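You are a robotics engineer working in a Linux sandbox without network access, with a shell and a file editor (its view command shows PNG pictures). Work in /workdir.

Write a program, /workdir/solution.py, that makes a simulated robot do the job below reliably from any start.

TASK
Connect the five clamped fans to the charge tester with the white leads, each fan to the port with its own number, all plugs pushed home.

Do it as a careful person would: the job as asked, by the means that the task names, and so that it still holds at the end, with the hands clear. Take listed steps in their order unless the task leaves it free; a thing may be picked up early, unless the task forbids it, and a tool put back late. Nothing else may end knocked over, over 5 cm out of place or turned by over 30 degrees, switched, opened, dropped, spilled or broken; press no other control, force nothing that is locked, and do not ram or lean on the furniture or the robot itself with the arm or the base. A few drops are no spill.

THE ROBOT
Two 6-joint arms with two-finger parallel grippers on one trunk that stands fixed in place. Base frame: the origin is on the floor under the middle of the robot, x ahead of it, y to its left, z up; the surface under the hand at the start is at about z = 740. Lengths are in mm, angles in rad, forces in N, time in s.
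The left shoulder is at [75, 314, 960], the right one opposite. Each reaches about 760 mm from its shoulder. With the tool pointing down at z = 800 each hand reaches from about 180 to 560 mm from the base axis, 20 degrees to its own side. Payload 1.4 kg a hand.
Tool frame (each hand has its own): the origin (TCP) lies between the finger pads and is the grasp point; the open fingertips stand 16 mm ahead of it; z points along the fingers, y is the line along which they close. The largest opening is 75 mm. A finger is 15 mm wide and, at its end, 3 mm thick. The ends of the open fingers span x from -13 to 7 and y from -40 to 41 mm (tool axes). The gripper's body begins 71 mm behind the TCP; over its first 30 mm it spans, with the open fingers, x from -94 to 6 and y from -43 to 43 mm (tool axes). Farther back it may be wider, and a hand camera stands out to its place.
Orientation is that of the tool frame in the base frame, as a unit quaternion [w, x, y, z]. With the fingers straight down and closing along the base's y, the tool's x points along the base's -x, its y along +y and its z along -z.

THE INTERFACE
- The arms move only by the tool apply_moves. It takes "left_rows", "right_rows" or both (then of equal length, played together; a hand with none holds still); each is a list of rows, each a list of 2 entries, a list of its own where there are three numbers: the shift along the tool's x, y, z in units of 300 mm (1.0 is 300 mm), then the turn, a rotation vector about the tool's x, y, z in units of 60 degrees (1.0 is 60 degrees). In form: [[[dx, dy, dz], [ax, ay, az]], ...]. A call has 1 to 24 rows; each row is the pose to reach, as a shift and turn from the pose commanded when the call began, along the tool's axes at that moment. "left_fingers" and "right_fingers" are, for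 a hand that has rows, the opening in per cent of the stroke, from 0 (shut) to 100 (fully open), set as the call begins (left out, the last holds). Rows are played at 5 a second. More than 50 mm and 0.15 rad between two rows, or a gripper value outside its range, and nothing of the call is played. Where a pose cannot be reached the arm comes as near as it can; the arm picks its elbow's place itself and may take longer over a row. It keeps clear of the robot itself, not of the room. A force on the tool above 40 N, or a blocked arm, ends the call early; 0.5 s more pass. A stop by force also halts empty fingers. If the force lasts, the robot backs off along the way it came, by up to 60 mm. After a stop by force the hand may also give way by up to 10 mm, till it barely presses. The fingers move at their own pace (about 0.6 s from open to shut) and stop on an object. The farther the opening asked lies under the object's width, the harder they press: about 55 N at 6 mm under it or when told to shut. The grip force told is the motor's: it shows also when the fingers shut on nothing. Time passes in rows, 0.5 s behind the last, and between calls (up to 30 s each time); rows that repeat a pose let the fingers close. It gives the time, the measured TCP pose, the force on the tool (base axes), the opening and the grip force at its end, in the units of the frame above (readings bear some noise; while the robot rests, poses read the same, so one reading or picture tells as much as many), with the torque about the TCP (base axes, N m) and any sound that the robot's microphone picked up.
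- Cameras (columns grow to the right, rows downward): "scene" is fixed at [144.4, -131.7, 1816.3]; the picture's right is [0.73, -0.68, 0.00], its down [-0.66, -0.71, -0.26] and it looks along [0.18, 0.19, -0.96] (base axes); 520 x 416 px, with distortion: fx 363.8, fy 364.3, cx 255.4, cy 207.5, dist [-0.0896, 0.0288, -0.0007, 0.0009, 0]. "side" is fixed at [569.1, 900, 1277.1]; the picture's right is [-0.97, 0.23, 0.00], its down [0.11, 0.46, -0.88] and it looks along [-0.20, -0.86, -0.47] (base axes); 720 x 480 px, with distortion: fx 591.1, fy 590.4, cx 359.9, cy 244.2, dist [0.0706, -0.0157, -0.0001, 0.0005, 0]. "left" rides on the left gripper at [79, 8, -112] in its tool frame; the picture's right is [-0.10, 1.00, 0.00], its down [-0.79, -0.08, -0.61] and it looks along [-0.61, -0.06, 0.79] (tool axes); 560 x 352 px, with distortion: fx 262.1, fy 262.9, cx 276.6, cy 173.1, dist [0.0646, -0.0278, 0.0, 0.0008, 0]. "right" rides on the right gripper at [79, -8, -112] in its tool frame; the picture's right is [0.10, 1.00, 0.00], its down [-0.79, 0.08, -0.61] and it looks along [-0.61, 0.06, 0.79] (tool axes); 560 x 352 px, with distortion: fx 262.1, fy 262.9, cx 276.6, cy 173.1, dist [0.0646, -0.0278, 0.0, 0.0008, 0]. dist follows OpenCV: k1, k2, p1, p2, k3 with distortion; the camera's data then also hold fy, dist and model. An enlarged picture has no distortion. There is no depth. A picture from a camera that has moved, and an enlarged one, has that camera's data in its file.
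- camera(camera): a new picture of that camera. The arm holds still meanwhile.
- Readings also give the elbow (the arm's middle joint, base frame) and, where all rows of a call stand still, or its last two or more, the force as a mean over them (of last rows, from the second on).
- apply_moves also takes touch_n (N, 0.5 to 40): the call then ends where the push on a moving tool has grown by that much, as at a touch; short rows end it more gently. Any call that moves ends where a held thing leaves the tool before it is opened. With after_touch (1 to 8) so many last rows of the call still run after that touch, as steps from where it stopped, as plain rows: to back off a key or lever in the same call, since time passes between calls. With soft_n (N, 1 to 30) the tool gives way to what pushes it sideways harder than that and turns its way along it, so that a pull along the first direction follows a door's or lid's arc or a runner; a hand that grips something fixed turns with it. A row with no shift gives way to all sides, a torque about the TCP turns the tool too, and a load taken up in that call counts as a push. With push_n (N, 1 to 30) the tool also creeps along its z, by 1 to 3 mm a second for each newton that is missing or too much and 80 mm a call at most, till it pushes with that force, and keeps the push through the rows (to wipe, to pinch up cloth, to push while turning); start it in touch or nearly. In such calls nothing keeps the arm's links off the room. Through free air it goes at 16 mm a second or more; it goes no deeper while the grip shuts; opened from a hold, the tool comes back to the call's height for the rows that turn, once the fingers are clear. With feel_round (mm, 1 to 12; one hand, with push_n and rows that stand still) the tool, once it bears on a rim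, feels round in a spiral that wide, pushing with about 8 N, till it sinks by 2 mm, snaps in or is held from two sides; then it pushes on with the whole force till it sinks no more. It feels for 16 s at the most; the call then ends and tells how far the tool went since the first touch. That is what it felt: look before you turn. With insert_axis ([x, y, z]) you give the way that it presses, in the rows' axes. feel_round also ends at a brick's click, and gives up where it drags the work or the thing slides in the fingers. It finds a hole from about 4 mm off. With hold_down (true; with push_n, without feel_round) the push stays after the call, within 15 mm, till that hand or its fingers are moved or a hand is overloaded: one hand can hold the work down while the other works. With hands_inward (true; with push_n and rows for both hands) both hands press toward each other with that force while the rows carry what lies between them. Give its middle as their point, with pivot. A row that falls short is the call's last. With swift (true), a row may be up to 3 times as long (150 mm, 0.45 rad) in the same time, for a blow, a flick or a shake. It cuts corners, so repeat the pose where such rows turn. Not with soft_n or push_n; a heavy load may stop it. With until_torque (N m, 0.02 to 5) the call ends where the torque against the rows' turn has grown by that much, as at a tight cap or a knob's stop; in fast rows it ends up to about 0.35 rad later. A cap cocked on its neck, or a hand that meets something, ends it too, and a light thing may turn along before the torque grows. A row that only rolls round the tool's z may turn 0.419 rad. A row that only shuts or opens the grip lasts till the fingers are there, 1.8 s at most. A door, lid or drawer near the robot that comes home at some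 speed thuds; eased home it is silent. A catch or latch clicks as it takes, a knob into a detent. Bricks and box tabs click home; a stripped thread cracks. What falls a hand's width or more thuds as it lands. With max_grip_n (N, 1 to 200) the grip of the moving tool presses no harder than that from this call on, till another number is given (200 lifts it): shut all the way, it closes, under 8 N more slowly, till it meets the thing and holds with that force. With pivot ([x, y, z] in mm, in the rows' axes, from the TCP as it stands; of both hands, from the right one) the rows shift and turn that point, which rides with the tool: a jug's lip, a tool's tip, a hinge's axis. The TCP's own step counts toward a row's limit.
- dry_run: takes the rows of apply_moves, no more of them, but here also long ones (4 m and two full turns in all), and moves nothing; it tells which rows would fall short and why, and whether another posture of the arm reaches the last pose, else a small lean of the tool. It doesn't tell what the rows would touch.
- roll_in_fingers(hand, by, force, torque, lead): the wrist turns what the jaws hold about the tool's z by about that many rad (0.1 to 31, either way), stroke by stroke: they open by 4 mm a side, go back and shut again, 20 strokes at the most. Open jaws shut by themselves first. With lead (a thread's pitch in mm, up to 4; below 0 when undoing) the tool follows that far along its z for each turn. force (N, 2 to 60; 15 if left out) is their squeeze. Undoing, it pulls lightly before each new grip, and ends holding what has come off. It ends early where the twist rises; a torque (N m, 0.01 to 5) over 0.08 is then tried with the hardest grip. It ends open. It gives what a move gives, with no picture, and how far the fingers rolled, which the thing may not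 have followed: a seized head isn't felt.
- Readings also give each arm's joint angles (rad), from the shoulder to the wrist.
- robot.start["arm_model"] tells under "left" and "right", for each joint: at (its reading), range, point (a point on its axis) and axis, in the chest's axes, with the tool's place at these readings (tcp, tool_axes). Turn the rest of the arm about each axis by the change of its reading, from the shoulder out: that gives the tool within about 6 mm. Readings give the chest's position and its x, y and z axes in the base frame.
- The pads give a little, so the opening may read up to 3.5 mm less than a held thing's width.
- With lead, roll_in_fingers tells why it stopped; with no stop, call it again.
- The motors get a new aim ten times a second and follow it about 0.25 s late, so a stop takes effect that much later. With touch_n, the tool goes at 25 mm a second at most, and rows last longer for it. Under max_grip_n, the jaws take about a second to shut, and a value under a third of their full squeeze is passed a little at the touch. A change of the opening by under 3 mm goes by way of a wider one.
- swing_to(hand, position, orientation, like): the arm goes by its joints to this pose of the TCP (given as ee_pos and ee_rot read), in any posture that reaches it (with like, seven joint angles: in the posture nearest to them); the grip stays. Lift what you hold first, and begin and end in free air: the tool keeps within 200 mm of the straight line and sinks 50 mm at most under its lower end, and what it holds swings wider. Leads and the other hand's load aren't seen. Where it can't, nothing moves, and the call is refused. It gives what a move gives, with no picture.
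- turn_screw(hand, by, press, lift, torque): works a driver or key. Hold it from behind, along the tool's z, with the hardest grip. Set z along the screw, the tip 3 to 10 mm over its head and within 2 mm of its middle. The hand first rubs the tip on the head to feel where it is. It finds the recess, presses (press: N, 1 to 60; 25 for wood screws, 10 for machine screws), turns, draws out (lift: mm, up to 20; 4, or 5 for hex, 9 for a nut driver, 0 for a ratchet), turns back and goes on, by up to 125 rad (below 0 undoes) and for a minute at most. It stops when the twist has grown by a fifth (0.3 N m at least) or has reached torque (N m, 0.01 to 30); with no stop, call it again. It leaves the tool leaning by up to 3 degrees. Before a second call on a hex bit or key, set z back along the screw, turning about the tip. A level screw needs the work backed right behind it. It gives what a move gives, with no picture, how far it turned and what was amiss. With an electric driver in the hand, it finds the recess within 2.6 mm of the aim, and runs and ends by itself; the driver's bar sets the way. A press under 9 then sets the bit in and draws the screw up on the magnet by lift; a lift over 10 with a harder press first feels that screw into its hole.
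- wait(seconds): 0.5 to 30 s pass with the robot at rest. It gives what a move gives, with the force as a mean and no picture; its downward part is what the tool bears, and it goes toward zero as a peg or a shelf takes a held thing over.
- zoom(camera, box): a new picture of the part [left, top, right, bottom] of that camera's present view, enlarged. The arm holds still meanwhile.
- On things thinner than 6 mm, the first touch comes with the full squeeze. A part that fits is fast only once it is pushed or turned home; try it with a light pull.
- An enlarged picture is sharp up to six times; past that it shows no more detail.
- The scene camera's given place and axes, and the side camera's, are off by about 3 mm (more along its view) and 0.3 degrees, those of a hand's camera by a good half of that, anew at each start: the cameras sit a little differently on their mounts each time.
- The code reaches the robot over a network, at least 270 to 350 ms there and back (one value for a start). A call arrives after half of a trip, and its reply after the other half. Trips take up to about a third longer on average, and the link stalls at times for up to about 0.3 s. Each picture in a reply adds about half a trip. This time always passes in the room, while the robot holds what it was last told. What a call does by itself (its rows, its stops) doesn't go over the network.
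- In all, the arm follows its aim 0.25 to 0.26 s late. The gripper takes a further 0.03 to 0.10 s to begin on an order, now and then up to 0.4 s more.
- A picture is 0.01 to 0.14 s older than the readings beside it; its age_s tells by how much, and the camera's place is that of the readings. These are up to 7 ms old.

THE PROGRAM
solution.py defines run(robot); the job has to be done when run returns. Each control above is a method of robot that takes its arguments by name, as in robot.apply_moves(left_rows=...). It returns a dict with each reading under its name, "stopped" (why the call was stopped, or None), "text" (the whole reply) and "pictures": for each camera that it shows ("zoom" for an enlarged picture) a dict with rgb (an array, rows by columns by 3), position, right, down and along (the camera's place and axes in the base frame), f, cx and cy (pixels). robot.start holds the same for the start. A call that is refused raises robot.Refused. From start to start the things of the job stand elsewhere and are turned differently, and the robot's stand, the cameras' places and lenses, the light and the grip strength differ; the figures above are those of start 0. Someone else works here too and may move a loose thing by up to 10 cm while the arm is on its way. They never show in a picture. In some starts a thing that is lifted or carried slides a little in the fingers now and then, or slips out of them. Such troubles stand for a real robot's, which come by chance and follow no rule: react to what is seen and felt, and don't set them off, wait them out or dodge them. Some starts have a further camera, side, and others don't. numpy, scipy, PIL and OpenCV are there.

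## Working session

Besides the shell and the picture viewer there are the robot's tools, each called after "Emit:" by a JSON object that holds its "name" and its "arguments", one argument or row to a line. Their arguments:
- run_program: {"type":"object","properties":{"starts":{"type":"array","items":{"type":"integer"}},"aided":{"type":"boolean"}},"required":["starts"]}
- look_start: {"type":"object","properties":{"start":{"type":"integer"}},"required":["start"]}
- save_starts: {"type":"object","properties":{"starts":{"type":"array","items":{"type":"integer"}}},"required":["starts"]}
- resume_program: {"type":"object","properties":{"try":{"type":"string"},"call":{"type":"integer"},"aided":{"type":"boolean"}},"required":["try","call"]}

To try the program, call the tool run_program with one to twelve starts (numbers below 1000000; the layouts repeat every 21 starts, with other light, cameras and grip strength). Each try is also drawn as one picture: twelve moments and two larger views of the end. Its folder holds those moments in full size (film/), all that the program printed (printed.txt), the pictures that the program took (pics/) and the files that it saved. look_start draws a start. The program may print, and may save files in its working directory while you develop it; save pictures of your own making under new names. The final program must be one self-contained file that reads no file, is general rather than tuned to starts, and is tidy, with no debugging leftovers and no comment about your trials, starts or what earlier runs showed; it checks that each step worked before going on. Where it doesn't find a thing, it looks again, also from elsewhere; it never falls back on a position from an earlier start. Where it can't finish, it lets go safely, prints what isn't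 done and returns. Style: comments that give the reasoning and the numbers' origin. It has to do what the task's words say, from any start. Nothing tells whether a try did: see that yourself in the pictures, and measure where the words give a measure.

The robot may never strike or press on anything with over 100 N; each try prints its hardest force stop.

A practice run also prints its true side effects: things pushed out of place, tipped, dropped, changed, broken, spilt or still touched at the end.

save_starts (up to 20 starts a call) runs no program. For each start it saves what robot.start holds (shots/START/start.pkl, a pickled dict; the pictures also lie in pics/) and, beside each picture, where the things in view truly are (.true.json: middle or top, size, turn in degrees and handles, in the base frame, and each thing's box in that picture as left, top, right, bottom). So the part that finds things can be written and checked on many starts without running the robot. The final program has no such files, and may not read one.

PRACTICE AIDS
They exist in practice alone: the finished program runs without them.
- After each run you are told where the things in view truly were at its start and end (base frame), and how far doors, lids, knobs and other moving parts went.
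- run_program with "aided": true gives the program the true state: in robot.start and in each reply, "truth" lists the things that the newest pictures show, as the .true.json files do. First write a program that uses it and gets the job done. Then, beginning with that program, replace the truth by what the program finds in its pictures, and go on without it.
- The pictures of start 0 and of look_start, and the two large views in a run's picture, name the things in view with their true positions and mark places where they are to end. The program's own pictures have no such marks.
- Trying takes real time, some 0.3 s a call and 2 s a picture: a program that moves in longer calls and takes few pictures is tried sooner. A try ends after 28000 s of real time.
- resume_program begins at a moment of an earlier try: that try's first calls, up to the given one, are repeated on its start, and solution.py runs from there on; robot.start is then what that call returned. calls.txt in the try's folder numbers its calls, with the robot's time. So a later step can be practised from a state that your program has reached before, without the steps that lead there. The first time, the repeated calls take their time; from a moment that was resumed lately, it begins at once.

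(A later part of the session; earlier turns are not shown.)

Emit:
{"name": "run_program", "arguments": {
  "starts": [232,234,236,238,240,245,247,248,249,231,242,244]
}}

```text
start 232: the program ran to its end; ended at 1039 s after 512 calls; force stops 0; side effects: none; picture: runs/030_start232/film.png
truly, at the start (base frame, mm): charging lead middle [401.0, 508.0, 742.0]; wide plug middle [486.0, 545.0, 744.0], turned -79.0 degrees; small plug middle [494.0, 504.0, 744.0], turned -79.0 degrees; charging lead middle [375.0, 427.0, 742.0]; wide plug middle [468.0, 425.0, 744.0], turned -104.0 degrees; small plug middle [457.0, 384.0, 744.0], turned -104.0 degrees; charging lead middle [485.0, 306.0, 742.0]; wide plug middle [578.0, 304.0, 744.0], turned -105.0 degrees; small plug middle [567.0, 263.0, 744.0], turned -105.0 degrees; charging lead middle [461.0, -159.0, 742.0]; wide plug middle [554.0, -183.0, 744.0], turned -126.0 degrees; small plug middle [529.0, -217.0, 744.0], turned -126.0 degrees; charging lead middle [399.0, -292.0, 742.0]; wide plug middle [492.0, -301.0, 744.0], turned -108.0 degrees; small plug middle [479.0, -340.0, 744.0], turned -108.0 degrees
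truly, at the end (base frame, mm): charging lead middle [446.0, 171.0, 791.0]; wide plug middle [396.0, 210.0, 786.0], turned -90.0 degrees; small plug middle [563.0, 210.0, 791.0], turned -90.0 degrees; charging lead middle [446.0, 101.0, 792.0]; wide plug middle [396.0, 140.0, 786.0], turned -90.0 degrees; small plug middle [563.0, 140.0, 790.0], turned -90.0 degrees; charging lead middle [446.0, 31.0, 792.0]; wide plug middle [396.0, 70.0, 786.0], turned -90.0 degrees; small plug middle [563.0, 70.0, 791.0], turned -90.0 degrees; charging lead middle [448.0, -112.0, 809.0]; wide plug middle [396.0, -70.0, 786.0], turned -90.0 degrees; small plug middle [563.0, -70.0, 790.0], turned -90.0 degrees; charging lead middle [446.0, -40.0, 792.0]; wide plug middle [396.0, 0.0, 786.0], turned -90.0 degrees; small plug middle [563.0, 0.0, 790.0], turned -90.0 degrees
All five fans are connected to their ports.

start 234: the program ran to its end; ended at 1060 s after 513 calls; force stops 0; side effects: none; picture: runs/030_start234/film.png
truly, at the start (base frame, mm): charging lead middle [446.0, 478.0, 742.0]; wide plug middle [536.0, 497.0, 744.0], turned -91.0 degrees; small plug middle [535.0, 455.0, 744.0], turned -91.0 degrees; charging lead middle [416.0, 307.0, 742.0]; wide plug middle [495.0, 355.0, 744.0], turned -72.0 degrees; small plug middle [508.0, 315.0, 744.0], turned -72.0 degrees; charging lead middle [509.0, 256.0, 742.0]; wide plug middle [579.0, 317.0, 744.0], turned -62.0 degrees; small plug middle [599.0, 280.0, 744.0], turned -62.0 degrees; charging lead middle [499.0, -217.0, 742.0]; wide plug middle [585.0, -183.0, 744.0], turned -81.0 degrees; small plug middle [592.0, -224.0, 744.0], turned -81.0 degrees; charging lead middle [377.0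, -314.0, 742.0]; wide plug middle [466.0, -286.0, 744.0], turned -85.0 degrees; small plug middle [469.0, -328.0, 744.0], turned -85.0 degrees
truly, at the end (base frame, mm): charging lead middle [495.0, 121.0, 792.0]; wide plug middle [446.0, 160.0, 786.0], turned -90.0 degrees; small plug middle [613.0, 160.0, 790.0], turned -90.0 degrees; charging lead middle [495.0, 51.0, 792.0]; wide plug middle [446.0, 90.0, 786.0], turned -90.0 degrees; small plug middle [613.0, 90.0, 790.0], turned -90.0 degrees; charging lead middle [496.0, -19.0, 791.0]; wide plug middle [446.0, 20.0, 786.0], turned -90.0 degrees; small plug middle [613.0, 20.0, 791.0], turned -89.0 degrees; charging lead middle [496.0, -160.0, 810.0]; wide plug middle [446.0, -120.0, 786.0], turned -90.0 degrees; small plug middle [613.0, -120.0, 790.0], turned -90.0 degrees; charging lead middle [496.0, -89.0, 792.0]; wide plug middle [446.0, -50.0, 786.0], turned -90.0 degrees; small plug middle [613.0, -50.0, 790.0], turned -90.0 degrees
All five fans are connected to their ports.

start 236: the program ran to its end; ended at 1022 s after 502 calls; force stops 0; side effects: none; picture: runs/030_start236/film.png
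truly, at the start (base frame, mm): charging lead middle [402.0, 376.0, 742.0]; wide plug middle [488.0, 412.0, 744.0], turned -81.0 degrees; small plug middle [494.0, 370.0, 744.0], turned -81.0 degrees; charging lead middle [504.0, 287.0, 742.0]; wide plug middle [594.0, 262.0, 744.0], turned -119.0 degrees; small plug middle [573.0, 225.0, 744.0], turned -119.0 degrees; charging lead middle [419.0, 120.0, 742.0]; wide plug middle [484.0, 105.0, 744.0], turned -81.0 degrees; small plug middle [490.0, 63.0, 744.0], turned -81.0 degrees; charging lead middle [384.0, -244.0, 742.0]; wide plug middle [454.0, -183.0, 744.0], turned -61.0 degrees; small plug middle [474.0, -220.0, 744.0], turned -61.0 degrees; charging lead middle [362.0, -343.0, 742.0]; wide plug middle [453.0, -364.0, 744.0], turned -116.0 degrees; small plug middle [434.0, -401.0, 744.0], turned -116.0 degrees
truly, at the end (base frame, mm): charging lead middle [395.0, 71.0, 792.0]; wide plug middle [346.0, 110.0, 786.0], turned -90.0 degrees; small plug middle [513.0, 110.0, 790.0], turned -90.0 degrees; charging lead middle [395.0, 1.0, 792.0]; wide plug middle [346.0, 40.0, 786.0], turned -90.0 degrees; small plug middle [513.0, 40.0, 790.0], turned -90.0 degrees; charging lead middle [383.0, -54.0, 792.0]; wide plug middle [346.0, -30.0, 786.0], turned -90.0 degrees; small plug middle [513.0, -30.0, 790.0], turned -90.0 degrees; charging lead middle [397.0, -212.0, 807.0]; wide plug middle [346.0, -170.0, 786.0], turned -90.0 degrees; small plug middle [513.0, -170.0, 790.0], turned -90.0 degrees; charging lead middle [396.0, -139.0, 792.0]; wide plug middle [346.0, -100.0, 786.0], turned -90.0 degrees; small plug middle [513.0, -100.0, 790.0], turned -90.0 degrees
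All five fans are connected to their ports.

start 238: the program ran to its end; ended at 1069 s after 523 calls; force stops 0; side effects: none; picture: runs/030_start238/film.png
truly, at the start (base frame, mm): charging lead middle [491.0, 354.0, 742.0]; wide plug middle [574.0, 397.0, 744.0], turned -76.0 degrees; small plug middle [584.0, 356.0, 744.0], turned -76.0 degrees; charging lead middle [374.0, 381.0, 743.0]; wide plug middle [466.0, 395.0, 744.0], turned -94.0 degrees; small plug middle [463.0, 353.0, 745.0], turned -94.0 degrees; charging lead middle [470.0, 212.0, 742.0]; wide plug middle [560.0, 208.0, 744.0], turned -99.0 degrees; small plug middle [553.0, 166.0, 744.0], turned -99.0 degrees; charging lead middle [452.0, -165.0, 742.0]; wide plug middle [542.0, -134.0, 744.0], turned -110.0 degrees; small plug middle [527.0, -173.0, 744.0], turned -110.0 degrees; charging lead middle [444.0, -228.0, 742.0]; wide plug middle [540.0, -234.0, 744.0], turned -127.0 degrees; small plug middle [515.0, -268.0, 744.0], turned -127.0 degrees
truly, at the end (base frame, mm): charging lead middle [445.0, 121.0, 792.0]; wide plug middle [396.0, 160.0, 786.0], turned -90.0 degrees; small plug middle [563.0, 160.0, 790.0], turned -90.0 degrees; charging lead middle [446.0, 51.0, 792.0]; wide plug middle [396.0, 90.0, 786.0], turned -90.0 degrees; small plug middle [563.0, 90.0, 791.0], turned -90.0 degrees; charging lead middle [444.0, -17.0, 793.0]; wide plug middle [396.0, 20.0, 786.0], turned -90.0 degrees; small plug middle [563.0, 20.0, 791.0], turned -90.0 degrees; charging lead middle [459.0, -167.0, 802.0]; wide plug middle [396.0, -120.0, 786.0], turned -90.0 degrees; small plug middle [563.0, -120.0, 790.0], turned -90.0 degrees; charging lead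 middle [456.0, -96.0, 790.0]; wide plug middle [396.0, -50.0, 786.0], turned -90.0 degrees; small plug middle [563.0, -50.0, 790.0], turned -90.0 degrees
All five fans are connected to their ports.

start 240: the program ran to its end; ended at 1059 s after 517 calls; force stops 0; side effects: none; picture: runs/030_start240/film.png
truly, at the start (base frame, mm): charging lead middle [456.0, 349.0, 742.0]; wide plug middle [545.0, 350.0, 744.0], turned -93.0 degrees; small plug middle [542.0, 309.0, 744.0], turned -93.0 degrees; charging lead middle [389.0, 280.0, 742.0]; wide plug middle [477.0, 311.0, 744.0], turned -84.0 degrees; small plug middle [481.0, 269.0, 744.0], turned -84.0 degrees; charging lead middle [308.0, 175.0, 742.0]; wide plug middle [390.0, 192.0, 744.0], turned -79.0 degrees; small plug middle [402.0, 155.0, 744.0], turned -82.0 degrees; charging lead middle [387.0, -250.0, 742.0]; wide plug middle [480.0, -238.0, 744.0], turned -96.0 degrees; small plug middle [474.0, -280.0, 744.0], turned -96.0 degrees; charging lead middle [251.0, -419.0, 742.0]; wide plug middle [338.0, -386.0, 744.0], turned -82.0 degrees; small plug middle [343.0, -428.0, 744.0], turned -82.0 degrees
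truly, at the end (base frame, mm): charging lead middle [396.0, 76.0, 791.0]; wide plug middle [346.0, 110.0, 786.0], turned -90.0 degrees; small plug middle [513.0, 110.0, 790.0], turned -90.0 degrees; charging lead middle [396.0, 1.0, 792.0]; wide plug middle [346.0, 40.0, 786.0], turned -90.0 degrees; small plug middle [513.0, 40.0, 791.0], turned -90.0 degrees; charging lead middle [398.0, -59.0, 791.0]; wide plug middle [346.0, -30.0, 786.0], turned -90.0 degrees; small plug middle [513.0, -30.0, 790.0], turned -90.0 degrees; charging lead middle [396.0, -211.0, 809.0]; wide plug middle [346.0, -170.0, 786.0], turned -89.0 degrees; small plug middle [513.0, -170.0, 790.0], turned -90.0 degrees; charging lead middle [396.0, -139.0, 792.0]; wide plug middle [346.0, -100.0, 786.0], turned -90.0 degrees; small plug middle [513.0, -100.0, 790.0], turned -90.0 degrees
All five fans are connected to their ports.

start 245: the program ran to its end; ended at 1126 s after 549 calls; force stops 0; side effects: none; picture: runs/030_start245/film.png
truly, at the start (base frame, mm): charging lead middle [461.0, 259.0, 742.0]; wide plug middle [552.0, 241.0, 744.0], turned -114.0 degrees; small plug middle [535.0, 203.0, 744.0], turned -114.0 degrees; charging lead middle [370.0, 285.0, 743.0]; wide plug middle [461.0, 267.0, 745.0], turned -113.0 degrees; small plug middle [443.0, 229.0, 744.0], turned -115.0 degrees; charging lead middle [324.0, 132.0, 743.0]; wide plug middle [409.0, 169.0, 744.0], turned -79.0 degrees; small plug middle [417.0, 128.0, 744.0], turned -79.0 degrees; charging lead middle [388.0, -334.0, 742.0]; wide plug middle [469.0, -287.0, 744.0], turned -73.0 degrees; small plug middle [481.0, -328.0, 744.0], turned -73.0 degrees; charging lead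 middle [433.0, -503.0, 742.0]; wide plug middle [496.0, -434.0, 744.0], turned -55.0 degrees; small plug middle [519.0, -469.0, 744.0], turned -55.0 degrees; label feeder middle [521.0, 760.0, 777.0], turned -90.0 degrees
truly, at the end (base frame, mm): charging lead middle [395.0, -49.0, 793.0]; wide plug middle [346.0, -10.0, 786.0], turned -90.0 degrees; small plug middle [513.0, -10.0, 791.0], turned -90.0 degrees; charging lead middle [395.0, 21.0, 792.0]; wide plug middle [346.0, 60.0, 786.0], turned -90.0 degrees; small plug middle [513.0, 60.0, 790.0], turned -90.0 degrees; charging lead middle [395.0, -119.0, 792.0]; wide plug middle [346.0, -80.0, 786.0], turned -90.0 degrees; small plug middle [513.0, -80.0, 790.0], turned -90.0 degrees; charging lead middle [396.0, -262.0, 807.0]; wide plug middle [346.0, -220.0, 786.0], turned -90.0 degrees; small plug middle [513.0, -220.0, 790.0], turned -90.0 degrees; charging lead middle [396.0, -190.0, 791.0]; wide plug middle [346.0, -150.0, 786.0], turned -90.0 degrees; small plug middle [513.0, -150.0, 790.0], turned -90.0 degrees
All five fans are connected to their ports.

start 247: the program ran to its end; ended at 1067 s after 531 calls; force stops 0; side effects: none; picture: runs/030_start247/film.png
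truly, at the start (base frame, mm): charging lead middle [472.0, 516.0, 742.0]; wide plug middle [565.0, 516.0, 744.0], turned -103.0 degrees; small plug middle [555.0, 475.0, 744.0], turned -103.0 degrees; charging lead middle [525.0, 436.0, 742.0]; wide plug middle [609.0, 395.0, 744.0], turned -129.0 degrees; small plug middle [582.0, 363.0, 744.0], turned -129.0 degrees; charging lead middle [467.0, 275.0, 742.0]; wide plug middle [553.0, 240.0, 744.0], turned -125.0 degrees; small plug middle [529.0, 206.0, 744.0], turned -125.0 degrees; charging lead middle [425.0, -224.0, 742.0]; wide plug middle [489.0, -156.0, 745.0], turned -56.0 degrees; small plug middle [512.0, -191.0, 744.0], turned -56.0 degrees; charging lead middle [559.0, -152.0, 742.0]; wide plug middle [647.0, -144.0, 744.0], turned -99.0 degrees; small plug middle [640.0, -185.0, 744.0], turned -99.0 degrees
truly, at the end (base frame, mm): charging lead middle [446.0, 171.0, 792.0]; wide plug middle [396.0, 210.0, 786.0], turned -90.0 degrees; small plug middle [563.0, 210.0, 791.0], turned -90.0 degrees; charging lead middle [446.0, 101.0, 792.0]; wide plug middle [396.0, 140.0, 786.0], turned -90.0 degrees; small plug middle [563.0, 140.0, 791.0], turned -90.0 degrees; charging lead middle [446.0, 31.0, 792.0]; wide plug middle [396.0, 70.0, 786.0], turned -90.0 degrees; small plug middle [563.0, 70.0, 791.0], turned -90.0 degrees; charging lead middle [447.0, -112.0, 809.0]; wide plug middle [396.0, -70.0, 786.0], turned -89.0 degrees; small plug middle [563.0, -70.0, 790.0], turned -90.0 degrees; charging lead middle [446.0, -42.0, 793.0]; wide plug middle [396.0, 0.0, 786.0], turned -90.0 degrees; small plug middle [563.0, 0.0, 791.0], turned -90.0 degrees
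All five fans are connected to their ports.

start 248: the program ran to its end; ended at 1137 s after 580 calls; force stops 0; side effects: none; picture: runs/030_start248/film.png
truly, at the start (base frame, mm): charging lead middle [419.0, 371.0, 742.0]; wide plug middle [491.0, 423.0, 744.0], turned -58.0 degrees; small plug middle [513.0, 387.0, 744.0], turned -58.0 degrees; charging lead middle [274.0, 307.0, 742.0]; wide plug middle [364.0, 331.0, 744.0], turned -88.0 degrees; small plug middle [365.0, 289.0, 744.0], turned -88.0 degrees; charging lead middle [461.0, 272.0, 742.0]; wide plug middle [544.0, 231.0, 744.0], turned -129.0 degrees; small plug middle [518.0, 199.0, 744.0], turned -129.0 degrees; charging lead middle [424.0, -176.0, 742.0]; wide plug middle [502.0, -218.0, 744.0], turned -124.0 degrees; small plug middle [478.0, -252.0, 744.0], turned -124.0 degrees; charging lead middle [397.0, -324.0, 742.0]; wide plug middle [486.0, -297.0, 744.0], turned -86.0 degrees; small plug middle [489.0, -339.0, 744.0], turned -86.0 degrees
truly, at the end (base frame, mm): charging lead middle [393.0, 3.0, 793.0]; wide plug middle [346.0, 40.0, 786.0], turned -90.0 degrees; small plug middle [513.0, 40.0, 790.0], turned -90.0 degrees; charging lead middle [395.0, 71.0, 792.0]; wide plug middle [346.0, 110.0, 786.0], turned -90.0 degrees; small plug middle [513.0, 110.0, 790.0], turned -90.0 degrees; charging lead middle [396.0, -69.0, 792.0]; wide plug middle [346.0, -30.0, 786.0], turned -90.0 degrees; small plug middle [513.0, -30.0, 790.0], turned -90.0 degrees; charging lead middle [390.0, -208.0, 808.0]; wide plug middle [346.0, -170.0, 786.0], turned -89.0 degrees; small plug middle [513.0, -170.0, 790.0], turned -90.0 degrees; charging lead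 middle [396.0, -139.0, 792.0]; wide plug middle [346.0, -100.0, 786.0], turned -90.0 degrees; small plug middle [513.0, -100.0, 790.0], turned -90.0 degrees
All five fans are connected to their ports.

start 249: the program ran to its end; ended at 1033 s after 488 calls; force stops 0; side effects: none; picture: runs/030_start249/film.png
truly, at the start (base frame, mm): charging lead middle [478.0, 309.0, 746.0]; wide plug middle [553.0, 362.0, 744.0], turned -70.0 degrees; small plug middle [567.0, 323.0, 744.0], turned -70.0 degrees; charging lead middle [352.0, 301.0, 742.0]; wide plug middle [439.0, 332.0, 744.0], turned -84.0 degrees; small plug middle [444.0, 290.0, 744.0], turned -84.0 degrees; charging lead middle [503.0, 233.0, 742.0]; wide plug middle [589.0, 200.0, 744.0], turned -124.0 degrees; small plug middle [566.0, 165.0, 744.0], turned -124.0 degrees; charging lead middle [452.0, -278.0, 742.0]; wide plug middle [546.0, -259.0, 744.0], turned -106.0 degrees; small plug middle [534.0, -299.0, 744.0], turned -106.0 degrees; charging lead middle [295.0, -469.0, 742.0]; wide plug middle [383.0, -438.0, 744.0], turned -84.0 degrees; small plug middle [387.0, -480.0, 744.0], turned -84.0 degrees
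truly, at the end (base frame, mm): charging lead middle [448.0, 19.0, 796.0]; wide plug middle [396.0, 60.0, 786.0], turned -90.0 degrees; small plug middle [563.0, 60.0, 791.0], turned -90.0 degrees; charging lead middle [446.0, -49.0, 791.0]; wide plug middle [396.0, -10.0, 786.0], turned -90.0 degrees; small plug middle [563.0, -10.0, 791.0], turned -90.0 degrees; charging lead middle [444.0, -118.0, 792.0]; wide plug middle [396.0, -80.0, 786.0], turned -90.0 degrees; small plug middle [563.0, -80.0, 790.0], turned -90.0 degrees; charging lead middle [451.0, -264.0, 804.0]; wide plug middle [396.0, -220.0, 786.0], turned -90.0 degrees; small plug middle [563.0, -220.0, 790.0], turned -90.0 degrees; charging lead middle [446.0, -189.0, 792.0]; wide plug middle [396.0, -150.0, 786.0], turned -90.0 degrees; small plug middle [563.0, -150.0, 790.0], turned -90.0 degrees
All five fans are connected to their ports.

start 231: the program ran to its end; ended at 1232 s after 579 calls; force stops 0; side effects: none; picture: runs/030_start231/film.png
truly, at the start (base frame, mm): charging lead middle [543.0, 265.0, 742.0]; wide plug middle [603.0, 335.0, 744.0], turned -54.0 degrees; small plug middle [628.0, 301.0, 744.0], turned -54.0 degrees; charging lead middle [449.0, 347.0, 742.0]; wide plug middle [538.0, 374.0, 744.0], turned -86.0 degrees; small plug middle [541.0, 332.0, 744.0], turned -86.0 degrees; charging lead middle [355.0, 238.0, 742.0]; wide plug middle [424.0, 300.0, 744.0], turned -61.0 degrees; small plug middle [444.0, 263.0, 744.0], turned -61.0 degrees; charging lead middle [437.0, -157.0, 757.0]; wide plug middle [464.0, -85.0, 744.0], turned -104.0 degrees; small plug middle [455.0, -125.0, 745.0], turned -104.0 degrees; charging lead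 middle [521.0, -167.0, 742.0]; wide plug middle [610.0, -195.0, 744.0], turned -121.0 degrees; small plug middle [588.0, -231.0, 744.0], turned -121.0 degrees
truly, at the end (base frame, mm): charging lead middle [450.0, 121.0, 785.0]; wide plug middle [396.0, 160.0, 786.0], turned -90.0 degrees; small plug middle [563.0, 160.0, 790.0], turned -90.0 degrees; charging lead middle [446.0, 51.0, 792.0]; wide plug middle [396.0, 90.0, 786.0], turned -90.0 degrees; small plug middle [563.0, 90.0, 791.0], turned -90.0 degrees; charging lead middle [445.0, -20.0, 796.0]; wide plug middle [396.0, 20.0, 786.0], turned -90.0 degrees; small plug middle [563.0, 20.0, 791.0], turned -90.0 degrees; charging lead middle [457.0, -143.0, 778.0]; wide plug middle [396.0, -120.0, 786.0], turned -91.0 degrees; small plug middle [563.0, -120.0, 791.0], turned -90.0 degrees; charging lead middle [446.0, -89.0, 791.0]; wide plug middle [396.0, -50.0, 786.0], turned -90.0 degrees; small plug middle [563.0, -50.0, 790.0], turned -90.0 degrees
All five fans are connected to their ports.

start 242: the program ran to its end; ended at 1051 s after 500 calls; force stops 0; side effects: none; picture: runs/030_start242/film.png
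truly, at the start (base frame, mm): charging lead middle [382.0, 440.0, 742.0]; wide plug middle [474.0, 445.0, 744.0], turned -100.0 degrees; small plug middle [467.0, 404.0, 744.0], turned -100.0 degrees; charging lead middle [540.0, 365.0, 742.0]; wide plug middle [619.0, 414.0, 744.0], turned -71.0 degrees; small plug middle [632.0, 374.0, 744.0], turned -71.0 degrees; charging lead middle [471.0, 265.0, 760.0]; wide plug middle [543.0, 317.0, 744.0], turned -72.0 degrees; small plug middle [556.0, 277.0, 744.0], turned -72.0 degrees; charging lead middle [505.0, -178.0, 742.0]; wide plug middle [569.0, -111.0, 744.0], turned -57.0 degrees; small plug middle [592.0, -146.0, 744.0], turned -57.0 degrees; charging lead middle [421.0, -248.0, 742.0]; wide plug middle [510.0, -277.0, 744.0], turned -121.0 degrees; small plug middle [488.0, -313.0, 744.0], turned -121.0 degrees
truly, at the end (base frame, mm): charging lead middle [495.0, 171.0, 792.0]; wide plug middle [446.0, 210.0, 786.0], turned -90.0 degrees; small plug middle [613.0, 210.0, 791.0], turned -90.0 degrees; charging lead middle [495.0, 101.0, 792.0]; wide plug middle [446.0, 140.0, 786.0], turned -90.0 degrees; small plug middle [613.0, 140.0, 791.0], turned -90.0 degrees; charging lead middle [502.0, 26.0, 815.0]; wide plug middle [446.0, 70.0, 786.0], turned -90.0 degrees; small plug middle [613.0, 70.0, 791.0], turned -90.0 degrees; charging lead middle [494.0, -108.0, 810.0]; wide plug middle [446.0, -70.0, 786.0], turned -90.0 degrees; small plug middle [613.0, -70.0, 790.0], turned -90.0 degrees; charging lead middle [494.0, -39.0, 792.0]; wide plug middle [446.0, 0.0, 786.0], turned -90.0 degrees; small plug middle [613.0, 0.0, 790.0], turned -90.0 degrees
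All five fans are connected to their ports.

start 244: the program ran to its end; ended at 1408 s after 674 calls; force stops 0; side effects: none; picture: runs/030_start244/film.png
truly, at the start (base frame, mm): charging lead middle [488.0, 260.0, 742.0]; wide plug middle [571.0, 308.0, 744.0], turned -67.0 degrees; small plug middle [575.0, 272.0, 744.0], turned -67.0 degrees; charging lead middle [340.0, 264.0, 742.0]; wide plug middle [419.0, 313.0, 744.0], turned -71.0 degrees; small plug middle [432.0, 274.0, 744.0], turned -71.0 degrees; charging lead middle [516.0, 195.0, 742.0]; wide plug middle [606.0, 216.0, 744.0], turned -87.0 degrees; small plug middle [606.0, 175.0, 744.0], turned -89.0 degrees; charging lead middle [369.0, -286.0, 742.0]; wide plug middle [461.0, -296.0, 744.0], turned -109.0 degrees; small plug middle [447.0, -336.0, 744.0], turned -109.0 degrees; charging lead middle [408.0, -408.0, 742.0]; wide plug middle [501.0, -399.0, 744.0], turned -98.0 degrees; small plug middle [495.0, -441.0, 744.0], turned -98.0 degrees
truly, at the end (base frame, mm): charging lead middle [446.0, -69.0, 792.0]; wide plug middle [396.0, -30.0, 786.0], turned -90.0 degrees; small plug middle [563.0, -30.0, 791.0], turned -90.0 degrees; charging lead middle [446.0, 1.0, 793.0]; wide plug middle [396.0, 40.0, 786.0], turned -90.0 degrees; small plug middle [563.0, 40.0, 791.0], turned -90.0 degrees; charging lead middle [445.0, 71.0, 792.0]; wide plug middle [396.0, 110.0, 786.0], turned -90.0 degrees; small plug middle [563.0, 110.0, 790.0], turned -90.0 degrees; charging lead middle [446.0, -210.0, 810.0]; wide plug middle [396.0, -170.0, 786.0], turned -90.0 degrees; small plug middle [563.0, -170.0, 790.0], turned -90.0 degrees; charging lead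 middle [446.0, -139.0, 792.0]; wide plug middle [396.0, -100.0, 786.0], turned -90.0 degrees; small plug middle [563.0, -100.0, 790.0], turned -90.0 degrees
All five fans are connected to their ports.
```

```bash
cd /workdir && cp solution.py solution_030_final.py && for s in 232 234 236 238 240 245 247 248 249 231 242 244; do d=runs/030_start$s; echo "== $s: $(cat $d/printed.txt | tr '\n' ' ')  left-tool: $(grep -c -i 'left the tool\|held thing' $d/calls.txt) thud: $(grep -c -i thud $d/calls.txt)"; done; head -5 runs/030_start244/calls.txt | cut -c1-400; ls runs/030_start244
```

```text
== 232: All five fans are connected to their ports.   left-tool: 0 thud: 0
== 234: All five fans are connected to their ports.   left-tool: 0 thud: 0
== 236: All five fans are connected to their ports.   left-tool: 0 thud: 0
== 238: All five fans are connected to their ports.   left-tool: 0 thud: 0
== 240: All five fans are connected to their ports.   left-tool: 0 thud: 0
== 245: All five fans are connected to their ports.   left-tool: 0 thud: 0
== 247: All five fans are connected to their ports.   left-tool: 0 thud: 0
== 248: All five fans are connected to their ports.   left-tool: 0 thud: 0
== 249: All five fans are connected to their ports.   left-tool: 0 thud: 0
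== 231: All five fans are connected to their ports.   left-tool: 0 thud: 0
== 242: All five fans are connected to their ports.   left-tool: 0 thud: 0
== 244: All five fans are connected to their ports.   left-tool: 0 thud: 0
1 2.6 s apply_moves
2 6.6 s apply_moves
3 7.0 s camera
4 11.3 s apply_moves
5 11.7 s camera
calls.txt
film
film.png
pics
printed.txt
solution.py
```

View /workdir/runs/030_start244/film.png

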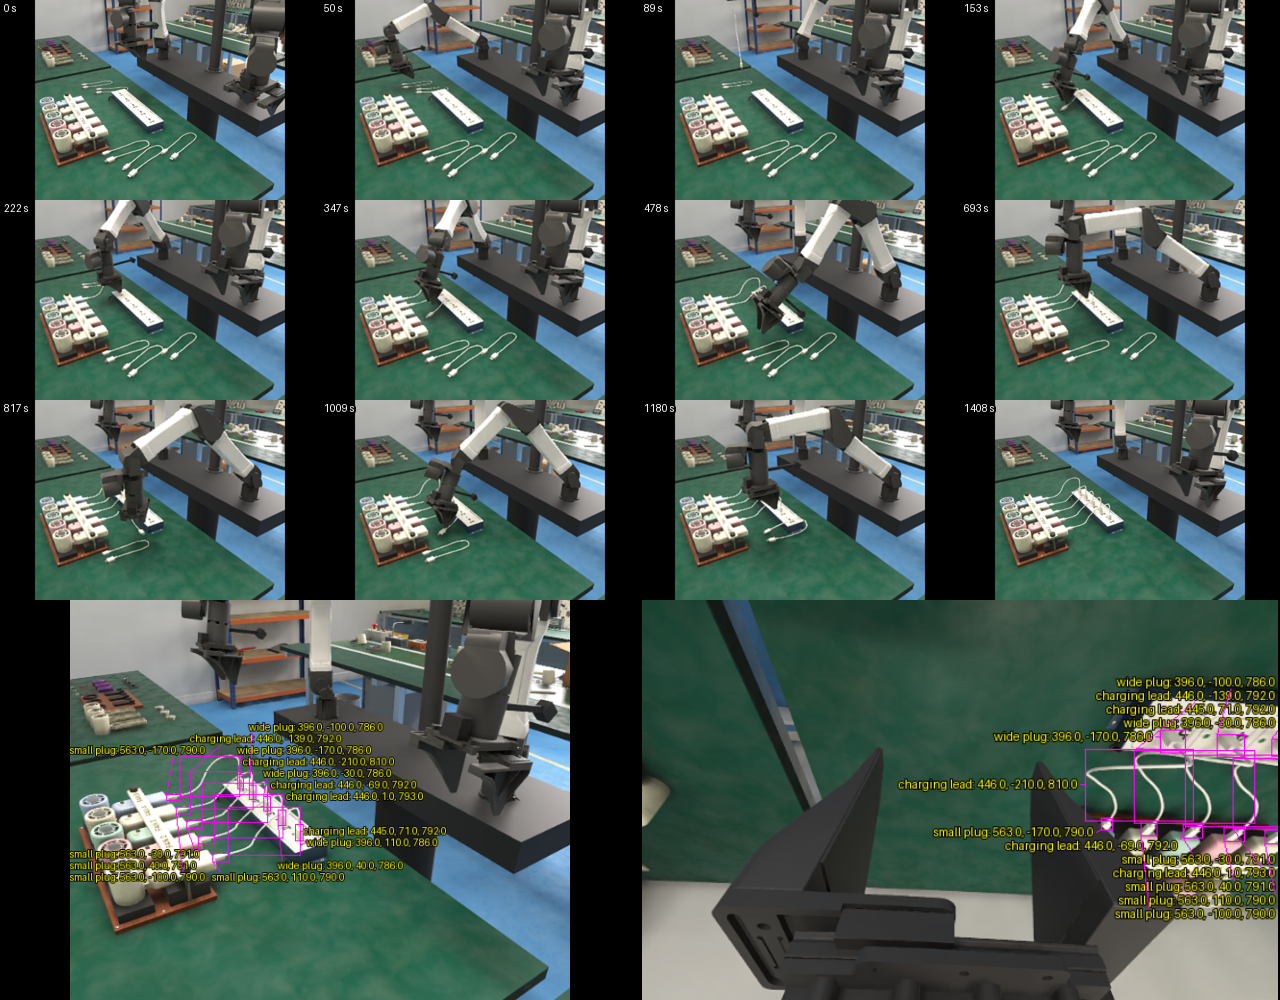

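```bash
cd /workdir && sed -n 1,420p solution.py
```

```text
"""Connect the five clamped fans to the charge tester, each fan to the port with its own number.

The tester lies in front of the robot, its five ports facing up. Behind it the fans are clamped in a row, their sockets
facing the robot. Tester and clamp are screwed down as one bench and are numbered 1 to 5 from the left at the same
pitch, so fan n stands straight behind port n. Each lead has a small plug for a fan and a wide one for the tester.

For one lead after another:
  1. Take a loose lead by its small plug and lift it till it hangs free. Lower it into the gap between tester and fans,
     so that its wide plug comes to lie in the open, and push the small plug into the fan.
  2. Take the wide plug, swivel it upright in the fingers against the tester's side (the wrist cannot tilt back far
     enough to do that), and push it into the port.
  3. Listen for each plug's snap, and look at both ends afterwards. Whatever is not home is done again.
The slack of a finished lead bows out to the right, so working from 5 to 1 keeps it away from the next one.

A mouth guides a plug in from about 3 mm off, but the arms' readings are off by more than that. So each hand learns its
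error from pictures of the tester's print and the fans' sockets, and is brought to plugs and mouths by sight.

Positions are in mm in the bench frame, which is found anew each time: origin in the mouth of port 3, x toward the fans,
y to the left, z up. Poses are 4 x 4 matrices. Heading, tilt, dip, roll, twist and grip angle are in degrees, all other
angles in rad. The sizes of bench, plugs and fingers are measured from enlarged pictures of the hand cameras.
"""
import itertools
from contextlib import suppress

import cv2
import numpy as np
from numpy.linalg import inv, norm
from scipy import ndimage as ndi
from scipy.spatial.transform import Rotation

# ------------------------------------------------------------------------------------------------------------ sizes

TABLE = -35.5                        # the tester stands 35.5 mm high
PITCH = 70.0                         # from port to port, and from fan to fan
SOCKET = np.array([178.6, 0, 16.1])  # the mouth of fan 3's socket
PORT_SIZE = 14, 6.4                  # width and height of the dark mouths
SOCKET_SIZE = 10, 3.6

# Boxes (lowest and highest corner) that the hand keeps off and that can block a camera's view.
TESTER = [[-43, -178, -40], [30.5, 178, 0]]
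CORD = [[30, -168, -40], [56, -161, -15]]        # the tester's power cord arches from its back into the table
FIXTURE = [[[194, -191, -40], [380, 191, -25]],  # base plate
           [[200, -176, -40], [370, 176, 8]],    # cradles
           [[178, -162, 0], [310, 162, 32]],     # the fans' bodies
           [[224, -190, -30], [252, 190, 50]],   # clamp bar and knobs
           [[295, -172, 0], [362, 172, 58]]]     # the fans' heads
SOLIDS = np.array([TESTER, CORD] + FIXTURE, float)

# The two corners of a fingertip, in the tool frame. The finger's edge runs straight back from the heel, which is on
# the camera's side, and slants away from the toe by 0.9 mm for each mm.
HEEL = np.array([6.1, 0, 14.6])
TOE = np.array([-4.8, 0, 14.6])
SLANT = 0.9

UP = np.array([0.0, 0, 1])


class Trouble(Exception):
    """A step did not work; the text says why."""


class Stopped(Trouble):
    """The robot ended a move early."""


# --------------------------------------------------------------------------------------------------------- geometry


def turn(v):
    return cv2.Rodrigues(np.asarray(v, float))[0]


def rotvec(R):
    return Rotation.from_matrix(R).as_rotvec()


def pose(p=(0, 0, 0), R=None):
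    T = np.eye(4)
    T[:3, 3] = p
    if R is not None:
        T[:3, :3] = R
    return T


def apply(T, P):
    return np.asarray(P, float) @ T[:3, :3].T + T[:3, 3]


def shifted(T, d):
    return pose(T[:3, 3] + d, T[:3, :3])


def to_step(T):
    """A pose as six numbers: shift and rotation vector."""
    return np.r_[T[:3, 3], rotvec(T[:3, :3])]


def from_step(d):
    return pose(d[:3], turn(d[3:]))


def between(A, B, t):
    return pose(A[:3, 3] * (1 - t) + B[:3, 3] * t, A[:3, :3] @ turn(t * rotvec(A[:3, :3].T @ B[:3, :3])))


def attitude(heading, tilt):
    """The tool's axes with the fingers tilted forward from straight down, and then turned to the left."""
    return turn([0, 0, np.radians(heading)]) @ turn([0, -np.radians(tilt), 0]) @ np.diag([-1.0, 1, -1])


def lying(heading, dip=0, roll=0):
    """The axes of a plug or a mouth: x the way that it goes in, y across its width."""
    return Rotation.from_euler('ZYX', [heading, dip, roll], degrees=True).as_matrix()


def placed(point, R, at):
    """The pose with axes R that brings this point of its own to a given place."""
    return pose(np.asarray(at, float) - R @ point, R)


def heading_of(P):
    return np.degrees(np.arctan2(P[1, 0], P[0, 0]))


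def distance_to(boxes, P):
    """How far each point lies outside the nearest box, along that box's axes."""
    return np.maximum(boxes[:, 0] - P[:, None], P[:, None] - boxes[:, 1]).max(2).min(1)


def out_of_sight(eye, P):
    """Which points the bench hides. The last 2 % of the way do not count, so that its own surface can be seen."""
    t = (SOLIDS - eye) / (P - eye + 1e-9)[:, None, None]
    enter, leave = t.min(2).max(2), t.max(2).min(2)
    return ((enter < leave) & (enter < 0.98) & (leave > 0)).any(1)


def outside(outline, uv):
    """How far each pixel lies outside the convex hull of an outline (below 0: inside)."""
    hull = cv2.convexHull(outline.astype(np.float32))[:, 0]
    sides = np.roll(hull, -1, 0) - hull
    normals = np.c_[sides[:, 1], -sides[:, 0]] / (norm(sides, axis=1)[:, None] + 1e-9)
    return ((uv[:, None] - hull) * normals).sum(2).max(1)


def finger_thickness(back):
    """A finger's thickness so far behind its tip: a thin wedge for 27 mm, then a steeper one."""
    return np.maximum(2.84 + 0.18 * back, 0.55 * back - 7)


def in_fingers(P, opening, margin):
    back, out = HEEL[2] - P[..., 2], np.abs(P[..., 1]) - opening / 2
    return ((back > -margin) & (out > -margin) & (out < margin + finger_thickness(back))
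            & (P[..., 0] < HEEL[0] + margin) & (P[..., 0] > TOE[0] - SLANT * back - margin))


def hand_points(opening):
    """Points along the fingers' edges and round the camera's housing (tool frame), for checks of clearance."""
    back = np.r_[0:45:3, 45:86:8].astype(float)
    inner, rear, front = np.full_like(back, opening / 2), np.full_like(back, HEEL[0]), TOE[0] - SLANT * back
    outer = inner + finger_thickness(back)
    lines = (rear, inner), (rear, outer), ((rear + front) / 2, outer), (front, inner), (front, inner + 3)
    fingers = [np.c_[x, s * y, HEEL[2] - back] for s in (-1, 1) for x, y in lines]
    ring = np.linspace(0, 2 * np.pi, 16)
    camera = [np.c_[85 + 22 * np.cos(ring), np.full_like(ring, y), 22 * np.sin(ring) - 119] for y in (-22, 0, 22)]
    return np.vstack(fingers + camera)


# ------------------------------------------------------------------------------------- pictures and fitting by edges


class View:
    """A picture with its camera. told is the camera's pose as the robot gives it, T its pose in the bench frame.

    A hand's picture also has lens (the camera's pose in the tool frame) and the fingers' opening.
    """

    def __init__(self, picture):
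        self.rgb = np.ascontiguousarray(picture['rgb'])
        self.f = np.array([picture['f'], picture.get('fy', picture['f'])])
        self.c = np.array([picture['cx'], picture['cy']])
        self.dist = np.array(picture.get('dist', np.zeros(5)), float)
        axes = np.array([picture['right'], picture['down'], picture['along']]).T
        self.told = pose(picture['position'], Rotation.from_matrix(axes).as_matrix())
        self.T, self.lens, self.opening = self.told, None, None
        self.h, self.w = self.rgb.shape[:2]
        self.gray = self.rgb.astype(np.float32) @ np.float32([.5, .25, .25])  # red parts white best from the green mat

    def project(self, X):
        """Pixels of points in the camera's frame. Points far outside are held at the rim, where the lens model ends."""
        z = np.maximum(X[..., 2], 1.0)
        x, y = np.clip(X[..., 0] / z, -1.5, 1.5), np.clip(X[..., 1] / z, -1.1, 1.1)
        k1, k2, p1, p2, k3 = self.dist
        r = x * x + y * y
        g = 1 + r * (k1 + r * (k2 + r * k3))
        return np.stack([x * g + 2 * p1 * x * y + p2 * (r + 2 * x * x),
                         y * g + p1 * (r + 2 * y * y) + 2 * p2 * x * y], -1) * self.f + self.c

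    def pixel(self, P):
        return self.project(apply(inv(self.T), P))

    def on_level(self, uv, z):
        """The points at height z that these pixels show."""
        K = np.array([[self.f[0], 0, self.c[0]], [0, self.f[1], self.c[1]], [0, 0, 1]])
        flat = cv2.undistortPoints(np.array(uv, float).reshape(-1, 1, 2), K, self.dist).reshape(-1, 2)
        rays = np.c_[flat, np.ones(len(flat))] @ self.T[:3, :3].T
        return self.T[:3, 3] + rays * (z - self.T[2, 3]) / np.minimum(rays[:, 2:], -0.01)

    def scale(self, P):
        """Pixels per mm at these points."""
        return self.f[0] / np.maximum(apply(inv(self.T), P)[..., 2], 1)

    def hidden(self, X):
        """Which points of the camera's frame lie behind the bench, or behind the gripper (60 to 170 mm away)."""
        reach = norm(X, axis=1)[:, None, None]
        way = apply(self.lens, X[:, None] / reach * (np.minimum(reach, 170) - np.arange(0, 110, 2.0)[:, None]))
        body = (way[..., 2] < -70) & (way[..., 0] < 27) & (np.abs(way[..., 1]) < 58)
        return (body | in_fingers(way, self.opening, 0.4)).any(1) | out_of_sight(self.T[:3, 3], apply(self.T, X))

    def inside(self, uv, margin=0):
        return ((uv[..., 0] >= margin) & (uv[..., 0] <= self.w - 1 - margin)
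                & (uv[..., 1] >= margin) & (uv[..., 1] <= self.h - 1 - margin))


def sample(image, uv):
    uv = uv.astype(np.float32)
    return cv2.remap(image, uv[..., 0], uv[..., 1], cv2.INTER_LINEAR, borderMode=cv2.BORDER_REPLICATE)


# An edge model has a row for each point: its place (3), the edge's direction (3), the way to its lighter side (3),
# and its kind, which is a thin dark line or a step from dark to light.
LINE, STEP = 0, 1


def edge(a, b, light, kind, spacing):
    a, b = np.array(a, float), np.array(b, float)
    count = max(2, int(norm(b - a) / spacing) + 1)
    return [np.r_[a + (b - a) * t, (b - a) / norm(b - a), light, kind] for t in np.linspace(0, 1, count)]


def tester_edges():
    """The frames printed round the ports (50.3 by 60.6 mm) and the rim of the top, without the rounded corners."""
    rows = []
    for y, s in itertools.product(PITCH * np.arange(-2, 3), (-1, 1)):
        rows += edge([s * 25.15, y - 24, 0], [s * 25.15, y + 24, 0], [s, 0, 0], LINE, 4)
        rows += edge([-19, y + s * 30.3, 0], [19, y + s * 30.3, 0], [0, s, 0], LINE, 4)
    (near, _, _), (far, end, _) = TESTER
    for x in (far, near):
        rows += edge([x, 6 - end, 0], [x, end - 6, 0], [-np.sign(x), 0, 0], STEP, 8)
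    for s in (-1, 1):
        rows += edge([near + 5, s * end, 0], [far - 4.5, s * end, 0], [0, -s, 0], STEP, 6)
    return np.array(rows)


def socket_edges():
    """The rims of the fans' sockets, closely sampled, since near a fan they are all there is to go by."""
    rows, (width, height) = [], SOCKET_SIZE
    for y, s in itertools.product(PITCH * np.arange(-2, 3), (-1, 1)):
        c = SOCKET + [0, y, 0]
        rows += edge(c + [0, -4.2, s * height / 2], c + [0, 4.2, s * height / 2], [0, 0, s], STEP, 0.6)
        rows += edge(c + [0, s * width / 2, -1.2], c + [0, s * width / 2, 1.2], [0, s, 0], STEP, 0.3)
    return np.array(rows)


def finger_edges():
    """The outline of the fully open (74.9 mm) fingertips as the hand's camera sees it, in the tool frame."""
    rows = []
    for s in (-1, 1):
        heel, toe = HEEL + [0, s * 37.45, 0], TOE + [0, s * 37.45, 0]
        outer = heel + [0, s * finger_thickness(0), 0]
        front, back = np.array([-SLANT, 0, -1]) / np.hypot(SLANT, 1), np.array([0, s * 0.18, -1])
        rows += edge(heel - [2, 0, 0], toe + [2, 0, 0], [0, -s, 0], STEP, 1)
        rows += edge(toe + 2 * front, toe + 16 * front, [0, -s, 0], STEP, 1)
        rows += edge(outer + 4 * back, outer + 25 * back, [0, s, 0], STEP, 1)
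    return np.array(rows)


TESTER_EDGES, SOCKET_EDGES, FINGER_EDGES = tester_edges(), socket_edges(), finger_edges()


def find_edges(view, T, model, reach):
    """Seek each point's edge within reach pixels across it; T takes the model into the camera's frame.

    Gives the pixels found, the directions of search, and where anything was found at all.
    """
    X = apply(T, model[:, :3])
    uv = view.project(X)
    along = view.project(X + model[:, 3:6] @ T[:3, :3].T) - uv
    light = view.project(X + model[:, 6:9] @ T[:3, :3].T) - uv
    n = np.c_[-along[:, 1], along[:, 0]] / (norm(along, axis=1)[:, None] + 1e-9)
    n *= np.sign((n * light).sum(1))[:, None]
    at = np.arange(-reach - 3, reach + 3.01, 0.5)
    # The mild logarithm keeps units of about a grey level, but lets edges in shadow count for a little more.
    profile = np.log(sample(view.gray, uv[:, None] + at[None, :, None] * n[:, None]) + 300) * 400
    smooth = ndi.gaussian_filter1d(profile, 2, axis=1)
    dip = np.minimum(np.roll(smooth, 5, 1), np.roll(smooth, -5, 1)) - smooth
    line = ndi.gaussian_filter1d(profile, 2.5, axis=1, order=2, truncate=6) * 20
    line *= ndi.maximum_filter1d(dip, 5, axis=1) > 2.5  # unlike the foot of a step, a line is darker than both sides
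    rise = ndi.gaussian_filter1d(profile, 2, axis=1, order=1) * 2
    S, at = np.where(model[:, 9:10] == LINE, line, rise)[:, 5:-5], at[5:-5]
    # Of the peaks above the grain (5 grey levels), take a strong and near one, and place it by a parabola.
    peak = (S[:, 1:-1] > S[:, :-2]) & (S[:, 1:-1] >= S[:, 2:]) & (S[:, 1:-1] > 5)
    k = np.argmax(peak * np.sqrt(np.abs(S[:, 1:-1])) * np.exp(-(at[1:-1] / reach) ** 2), 1) + 1
    before, top, after = (S[np.arange(len(model)), k + j] for j in (-1, 0, 1))
    d = at[k] + np.clip(0.25 * (before - after) / (before - 2 * top + after - 1e-6), -.5, .5)
    return uv + n * d[:, None], n, peak.any(1) & view.inside(uv, 3) & (X[:, 2] > 20)


def edge_errors(view, X, seen, n, ok, reach):
    """Each point's miss in pixels, its slope against the point's place, and a weight that fades out wrong matches."""
    uv = view.project(X)
    r = ((seen - uv) * n).sum(1)
    slope = np.stack([((view.project(X + e * 0.01) - uv) * n).sum(1) * 100 for e in np.eye(3)], 1)
    return r, slope, ok / (1 + (r / (reach * 0.25)) ** 2) ** 2


def fit_camera(view, start, prior, info, model, reaches):
    """Fit the camera's pose to a model, coarse to fine, drawn toward prior by the inverse covariance info.

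    Gives the pose, the information that the picture holds on it, and which points fit to 0.8 pixel.
    """
    T = start
    for reach in reaches:
        seen, n, ok = find_edges(view, inv(T), model, reach)
        for _ in range(5):
            X = apply(inv(T), model[:, :3])
            r, G, w = edge_errors(view, X, seen, n, ok, reach)
            J, w = -np.c_[G, np.cross(X, G)], 3 * w  # an edge is found with a variance of a third of a square pixel
            H = J.T @ (J * w[:, None])
            T = T @ from_step(np.linalg.solve(H + info, J.T @ (w * r) + info @ to_step(inv(T) @ prior)))
    return T, H, ok & (np.abs(r) < 0.8)


def match_tester(view, T, span, angles):
    """Correct the rough camera pose T by up to span mm and by one of these headings. Gives correlation and pose.

    The picture is laid flat on the plane of the tester's top and compared with a drawing of that top.
    """
    cell = 1.5
    m = int(span / cell)
    X, Y = np.meshgrid(np.arange(-45 - m, 38 + m) * cell, np.arange(-134 - m, 135 + m) * cell, indexing='ij')
    x, y = X[m:-m, m:-m], Y[m:-m, m:-m]
    u = (y + PITCH / 2) % PITCH - PITCH / 2
    (near, _, _), (far, end, _) = TESTER
    face = ((x > near) & (x < far) & (abs(y) < end)).astype(np.float32)
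    face *= ~((abs(x) < 3.2) & (abs(u) < 7)) & (np.hypot(x, u + 20) > 3.3)      # ports and lamps
    face *= 1 - 0.5 * ((abs(x) < 9) & (abs(u - 20.5) < 6.5))                    # numerals
    face *= 1 - 0.3 * (abs(np.maximum(abs(x) - 25.15, abs(u) - 30.3)) < 0.8)    # frames

    def detail(image):
        """Take out both the grain and most of the slow change of the light."""
        return cv2.GaussianBlur(image, (0, 0), 1.2) - 0.85 * cv2.GaussianBlur(image, (0, 0), 6)

    face, found = detail(face), []
    centre = np.array([0, np.clip(T[1, 3], -2 * PITCH, 2 * PITCH), 0])
    for a in np.radians(angles):
        D = pose(centre, turn([0, 0, a])) @ pose(-centre)
        uv = view.project(apply(inv(T) @ D, np.stack([X, Y, np.zeros_like(X)], -1)))
        S = cv2.matchTemplate(detail(sample(view.gray, uv)) * view.inside(uv), face, cv2.TM_CCOEFF_NORMED)
        _, score, _, (j, i) = cv2.minMaxLoc(S)
        found.append((score, inv(D @ pose([(i - m) * cell, (j - m) * cell, 0])) @ T))
    return max(found, key=lambda match: match[0])


# ---------------------------------------------------------------------------------------------------------- the arms

# How the soft joints follow their aim, from the shoulder out: commanded against read angle in slow moves and pushes.
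JOINTS = [0, 1, 3, 4, 5, 6]                            # the third of the seven readings is no joint
STICK = np.array([6.5, 24, 13, 12, 10.5, 9.5]) / 1000  # rad by which friction holds a joint back
SAG = np.array([0.0, 4, 2, 0, 0, 0]) / 1000            # rad by which it droops; refined on the way
STIFF = np.array([80.0, 80, 80, 10, 10, 10]) * 1000    # N mm per rad
WRIST_LAG = np.array([0, 0, 0, 0.6, 0.6, 0.6])         # rows by which the wrist trails the other joints
PLAY = 0.0025                                          # rad to either side between a motor and its link
ELBOW_RANGE = 0.56, 2.85                               # straighter than this, the arm misses its aim by a centimetre
SCATTER = np.diag([0.5] * 3 + [0.003] * 3) ** 2        # of a camera's pose (mm, rad) about the model of Hand.error


class Hand:
    """One arm with its gripper and camera. It takes and gives true poses in the bench frame, not read ones.

    base is the robot's base in the bench frame, aim the pose last commanded (in the robot's own terms), held the plug
    in the fingers (in the tool frame), heard the reply to the last move, pops how often a plug was heard to unlatch.
    """

    def __init__(self, robot, name):
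        self.robot, self.name, self.base = robot, name, np.eye(4)
        self.side = 1 if name == 'left' else -1
        arm, chest = robot.start['arm_model'][name], np.array(robot.start['chest position'])
        self.zero = np.array(arm['at'])[JOINTS]
        self.limits = np.array(arm['range'])[JOINTS] + [0.01, -0.01]
        self.limits[2] = ELBOW_RANGE
        self.points = np.array(arm['point'])[JOINTS] + chest
        self.axes = np.array(arm['axis'])[JOINTS]
        self.axes /= norm(self.axes, axis=1)[:, None]
        self.rest = pose(np.array(arm['tcp']) + chest, Rotation.from_matrix(np.array(arm['tool_axes']).T).as_matrix())
        self.camera = View(robot.start['pictures'][name])
        self.mount = inv(self.rest) @ self.camera.told
        self.q, self.slack, self.sag = self.zero.copy(), np.zeros(6), SAG.copy()
        self.aim, self.held, self.heard, self.pops = self.rest, None, '', 0
        self.forget()
        self.read(robot.start)

    def forget(self):
        """Set error, by which the truth differs from the readings, and its covariance doubt to what is known unseen.

        error holds the six joints' offsets (2 to 6 degrees in all, mostly in the wrist), the shift and turn of the
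        base against where the scene camera put it, the shift and turn of the camera on its mount (a good half of 3 mm
        and 0.3 degrees), and each joint's share of PLAY. local is what the last picture showed beyond all that.
        """
        self.error = np.r_[np.zeros(16), 1.25, .1, .2, .4, 1.15, .8]
        sigma = np.r_[.012, .012, .02, .045, .035, .06, 12, 15, 3, .005, [1.9] * 3, [.003] * 3, [.3] * 6]
        self.doubt, self.local, self.calibrated = np.diag(sigma ** 2), np.eye(4), False

    # Kinematics

    def forward(self, q):
        """The tool's pose in the base frame at these joint angles, and its Jacobian."""
        T, points, axes = np.eye(4), [], []
        for point, axis, angle in zip(self.points, self.axes, q - self.zero):
            points.append(apply(T, point))
            axes.append(T[:3, :3] @ axis)
```

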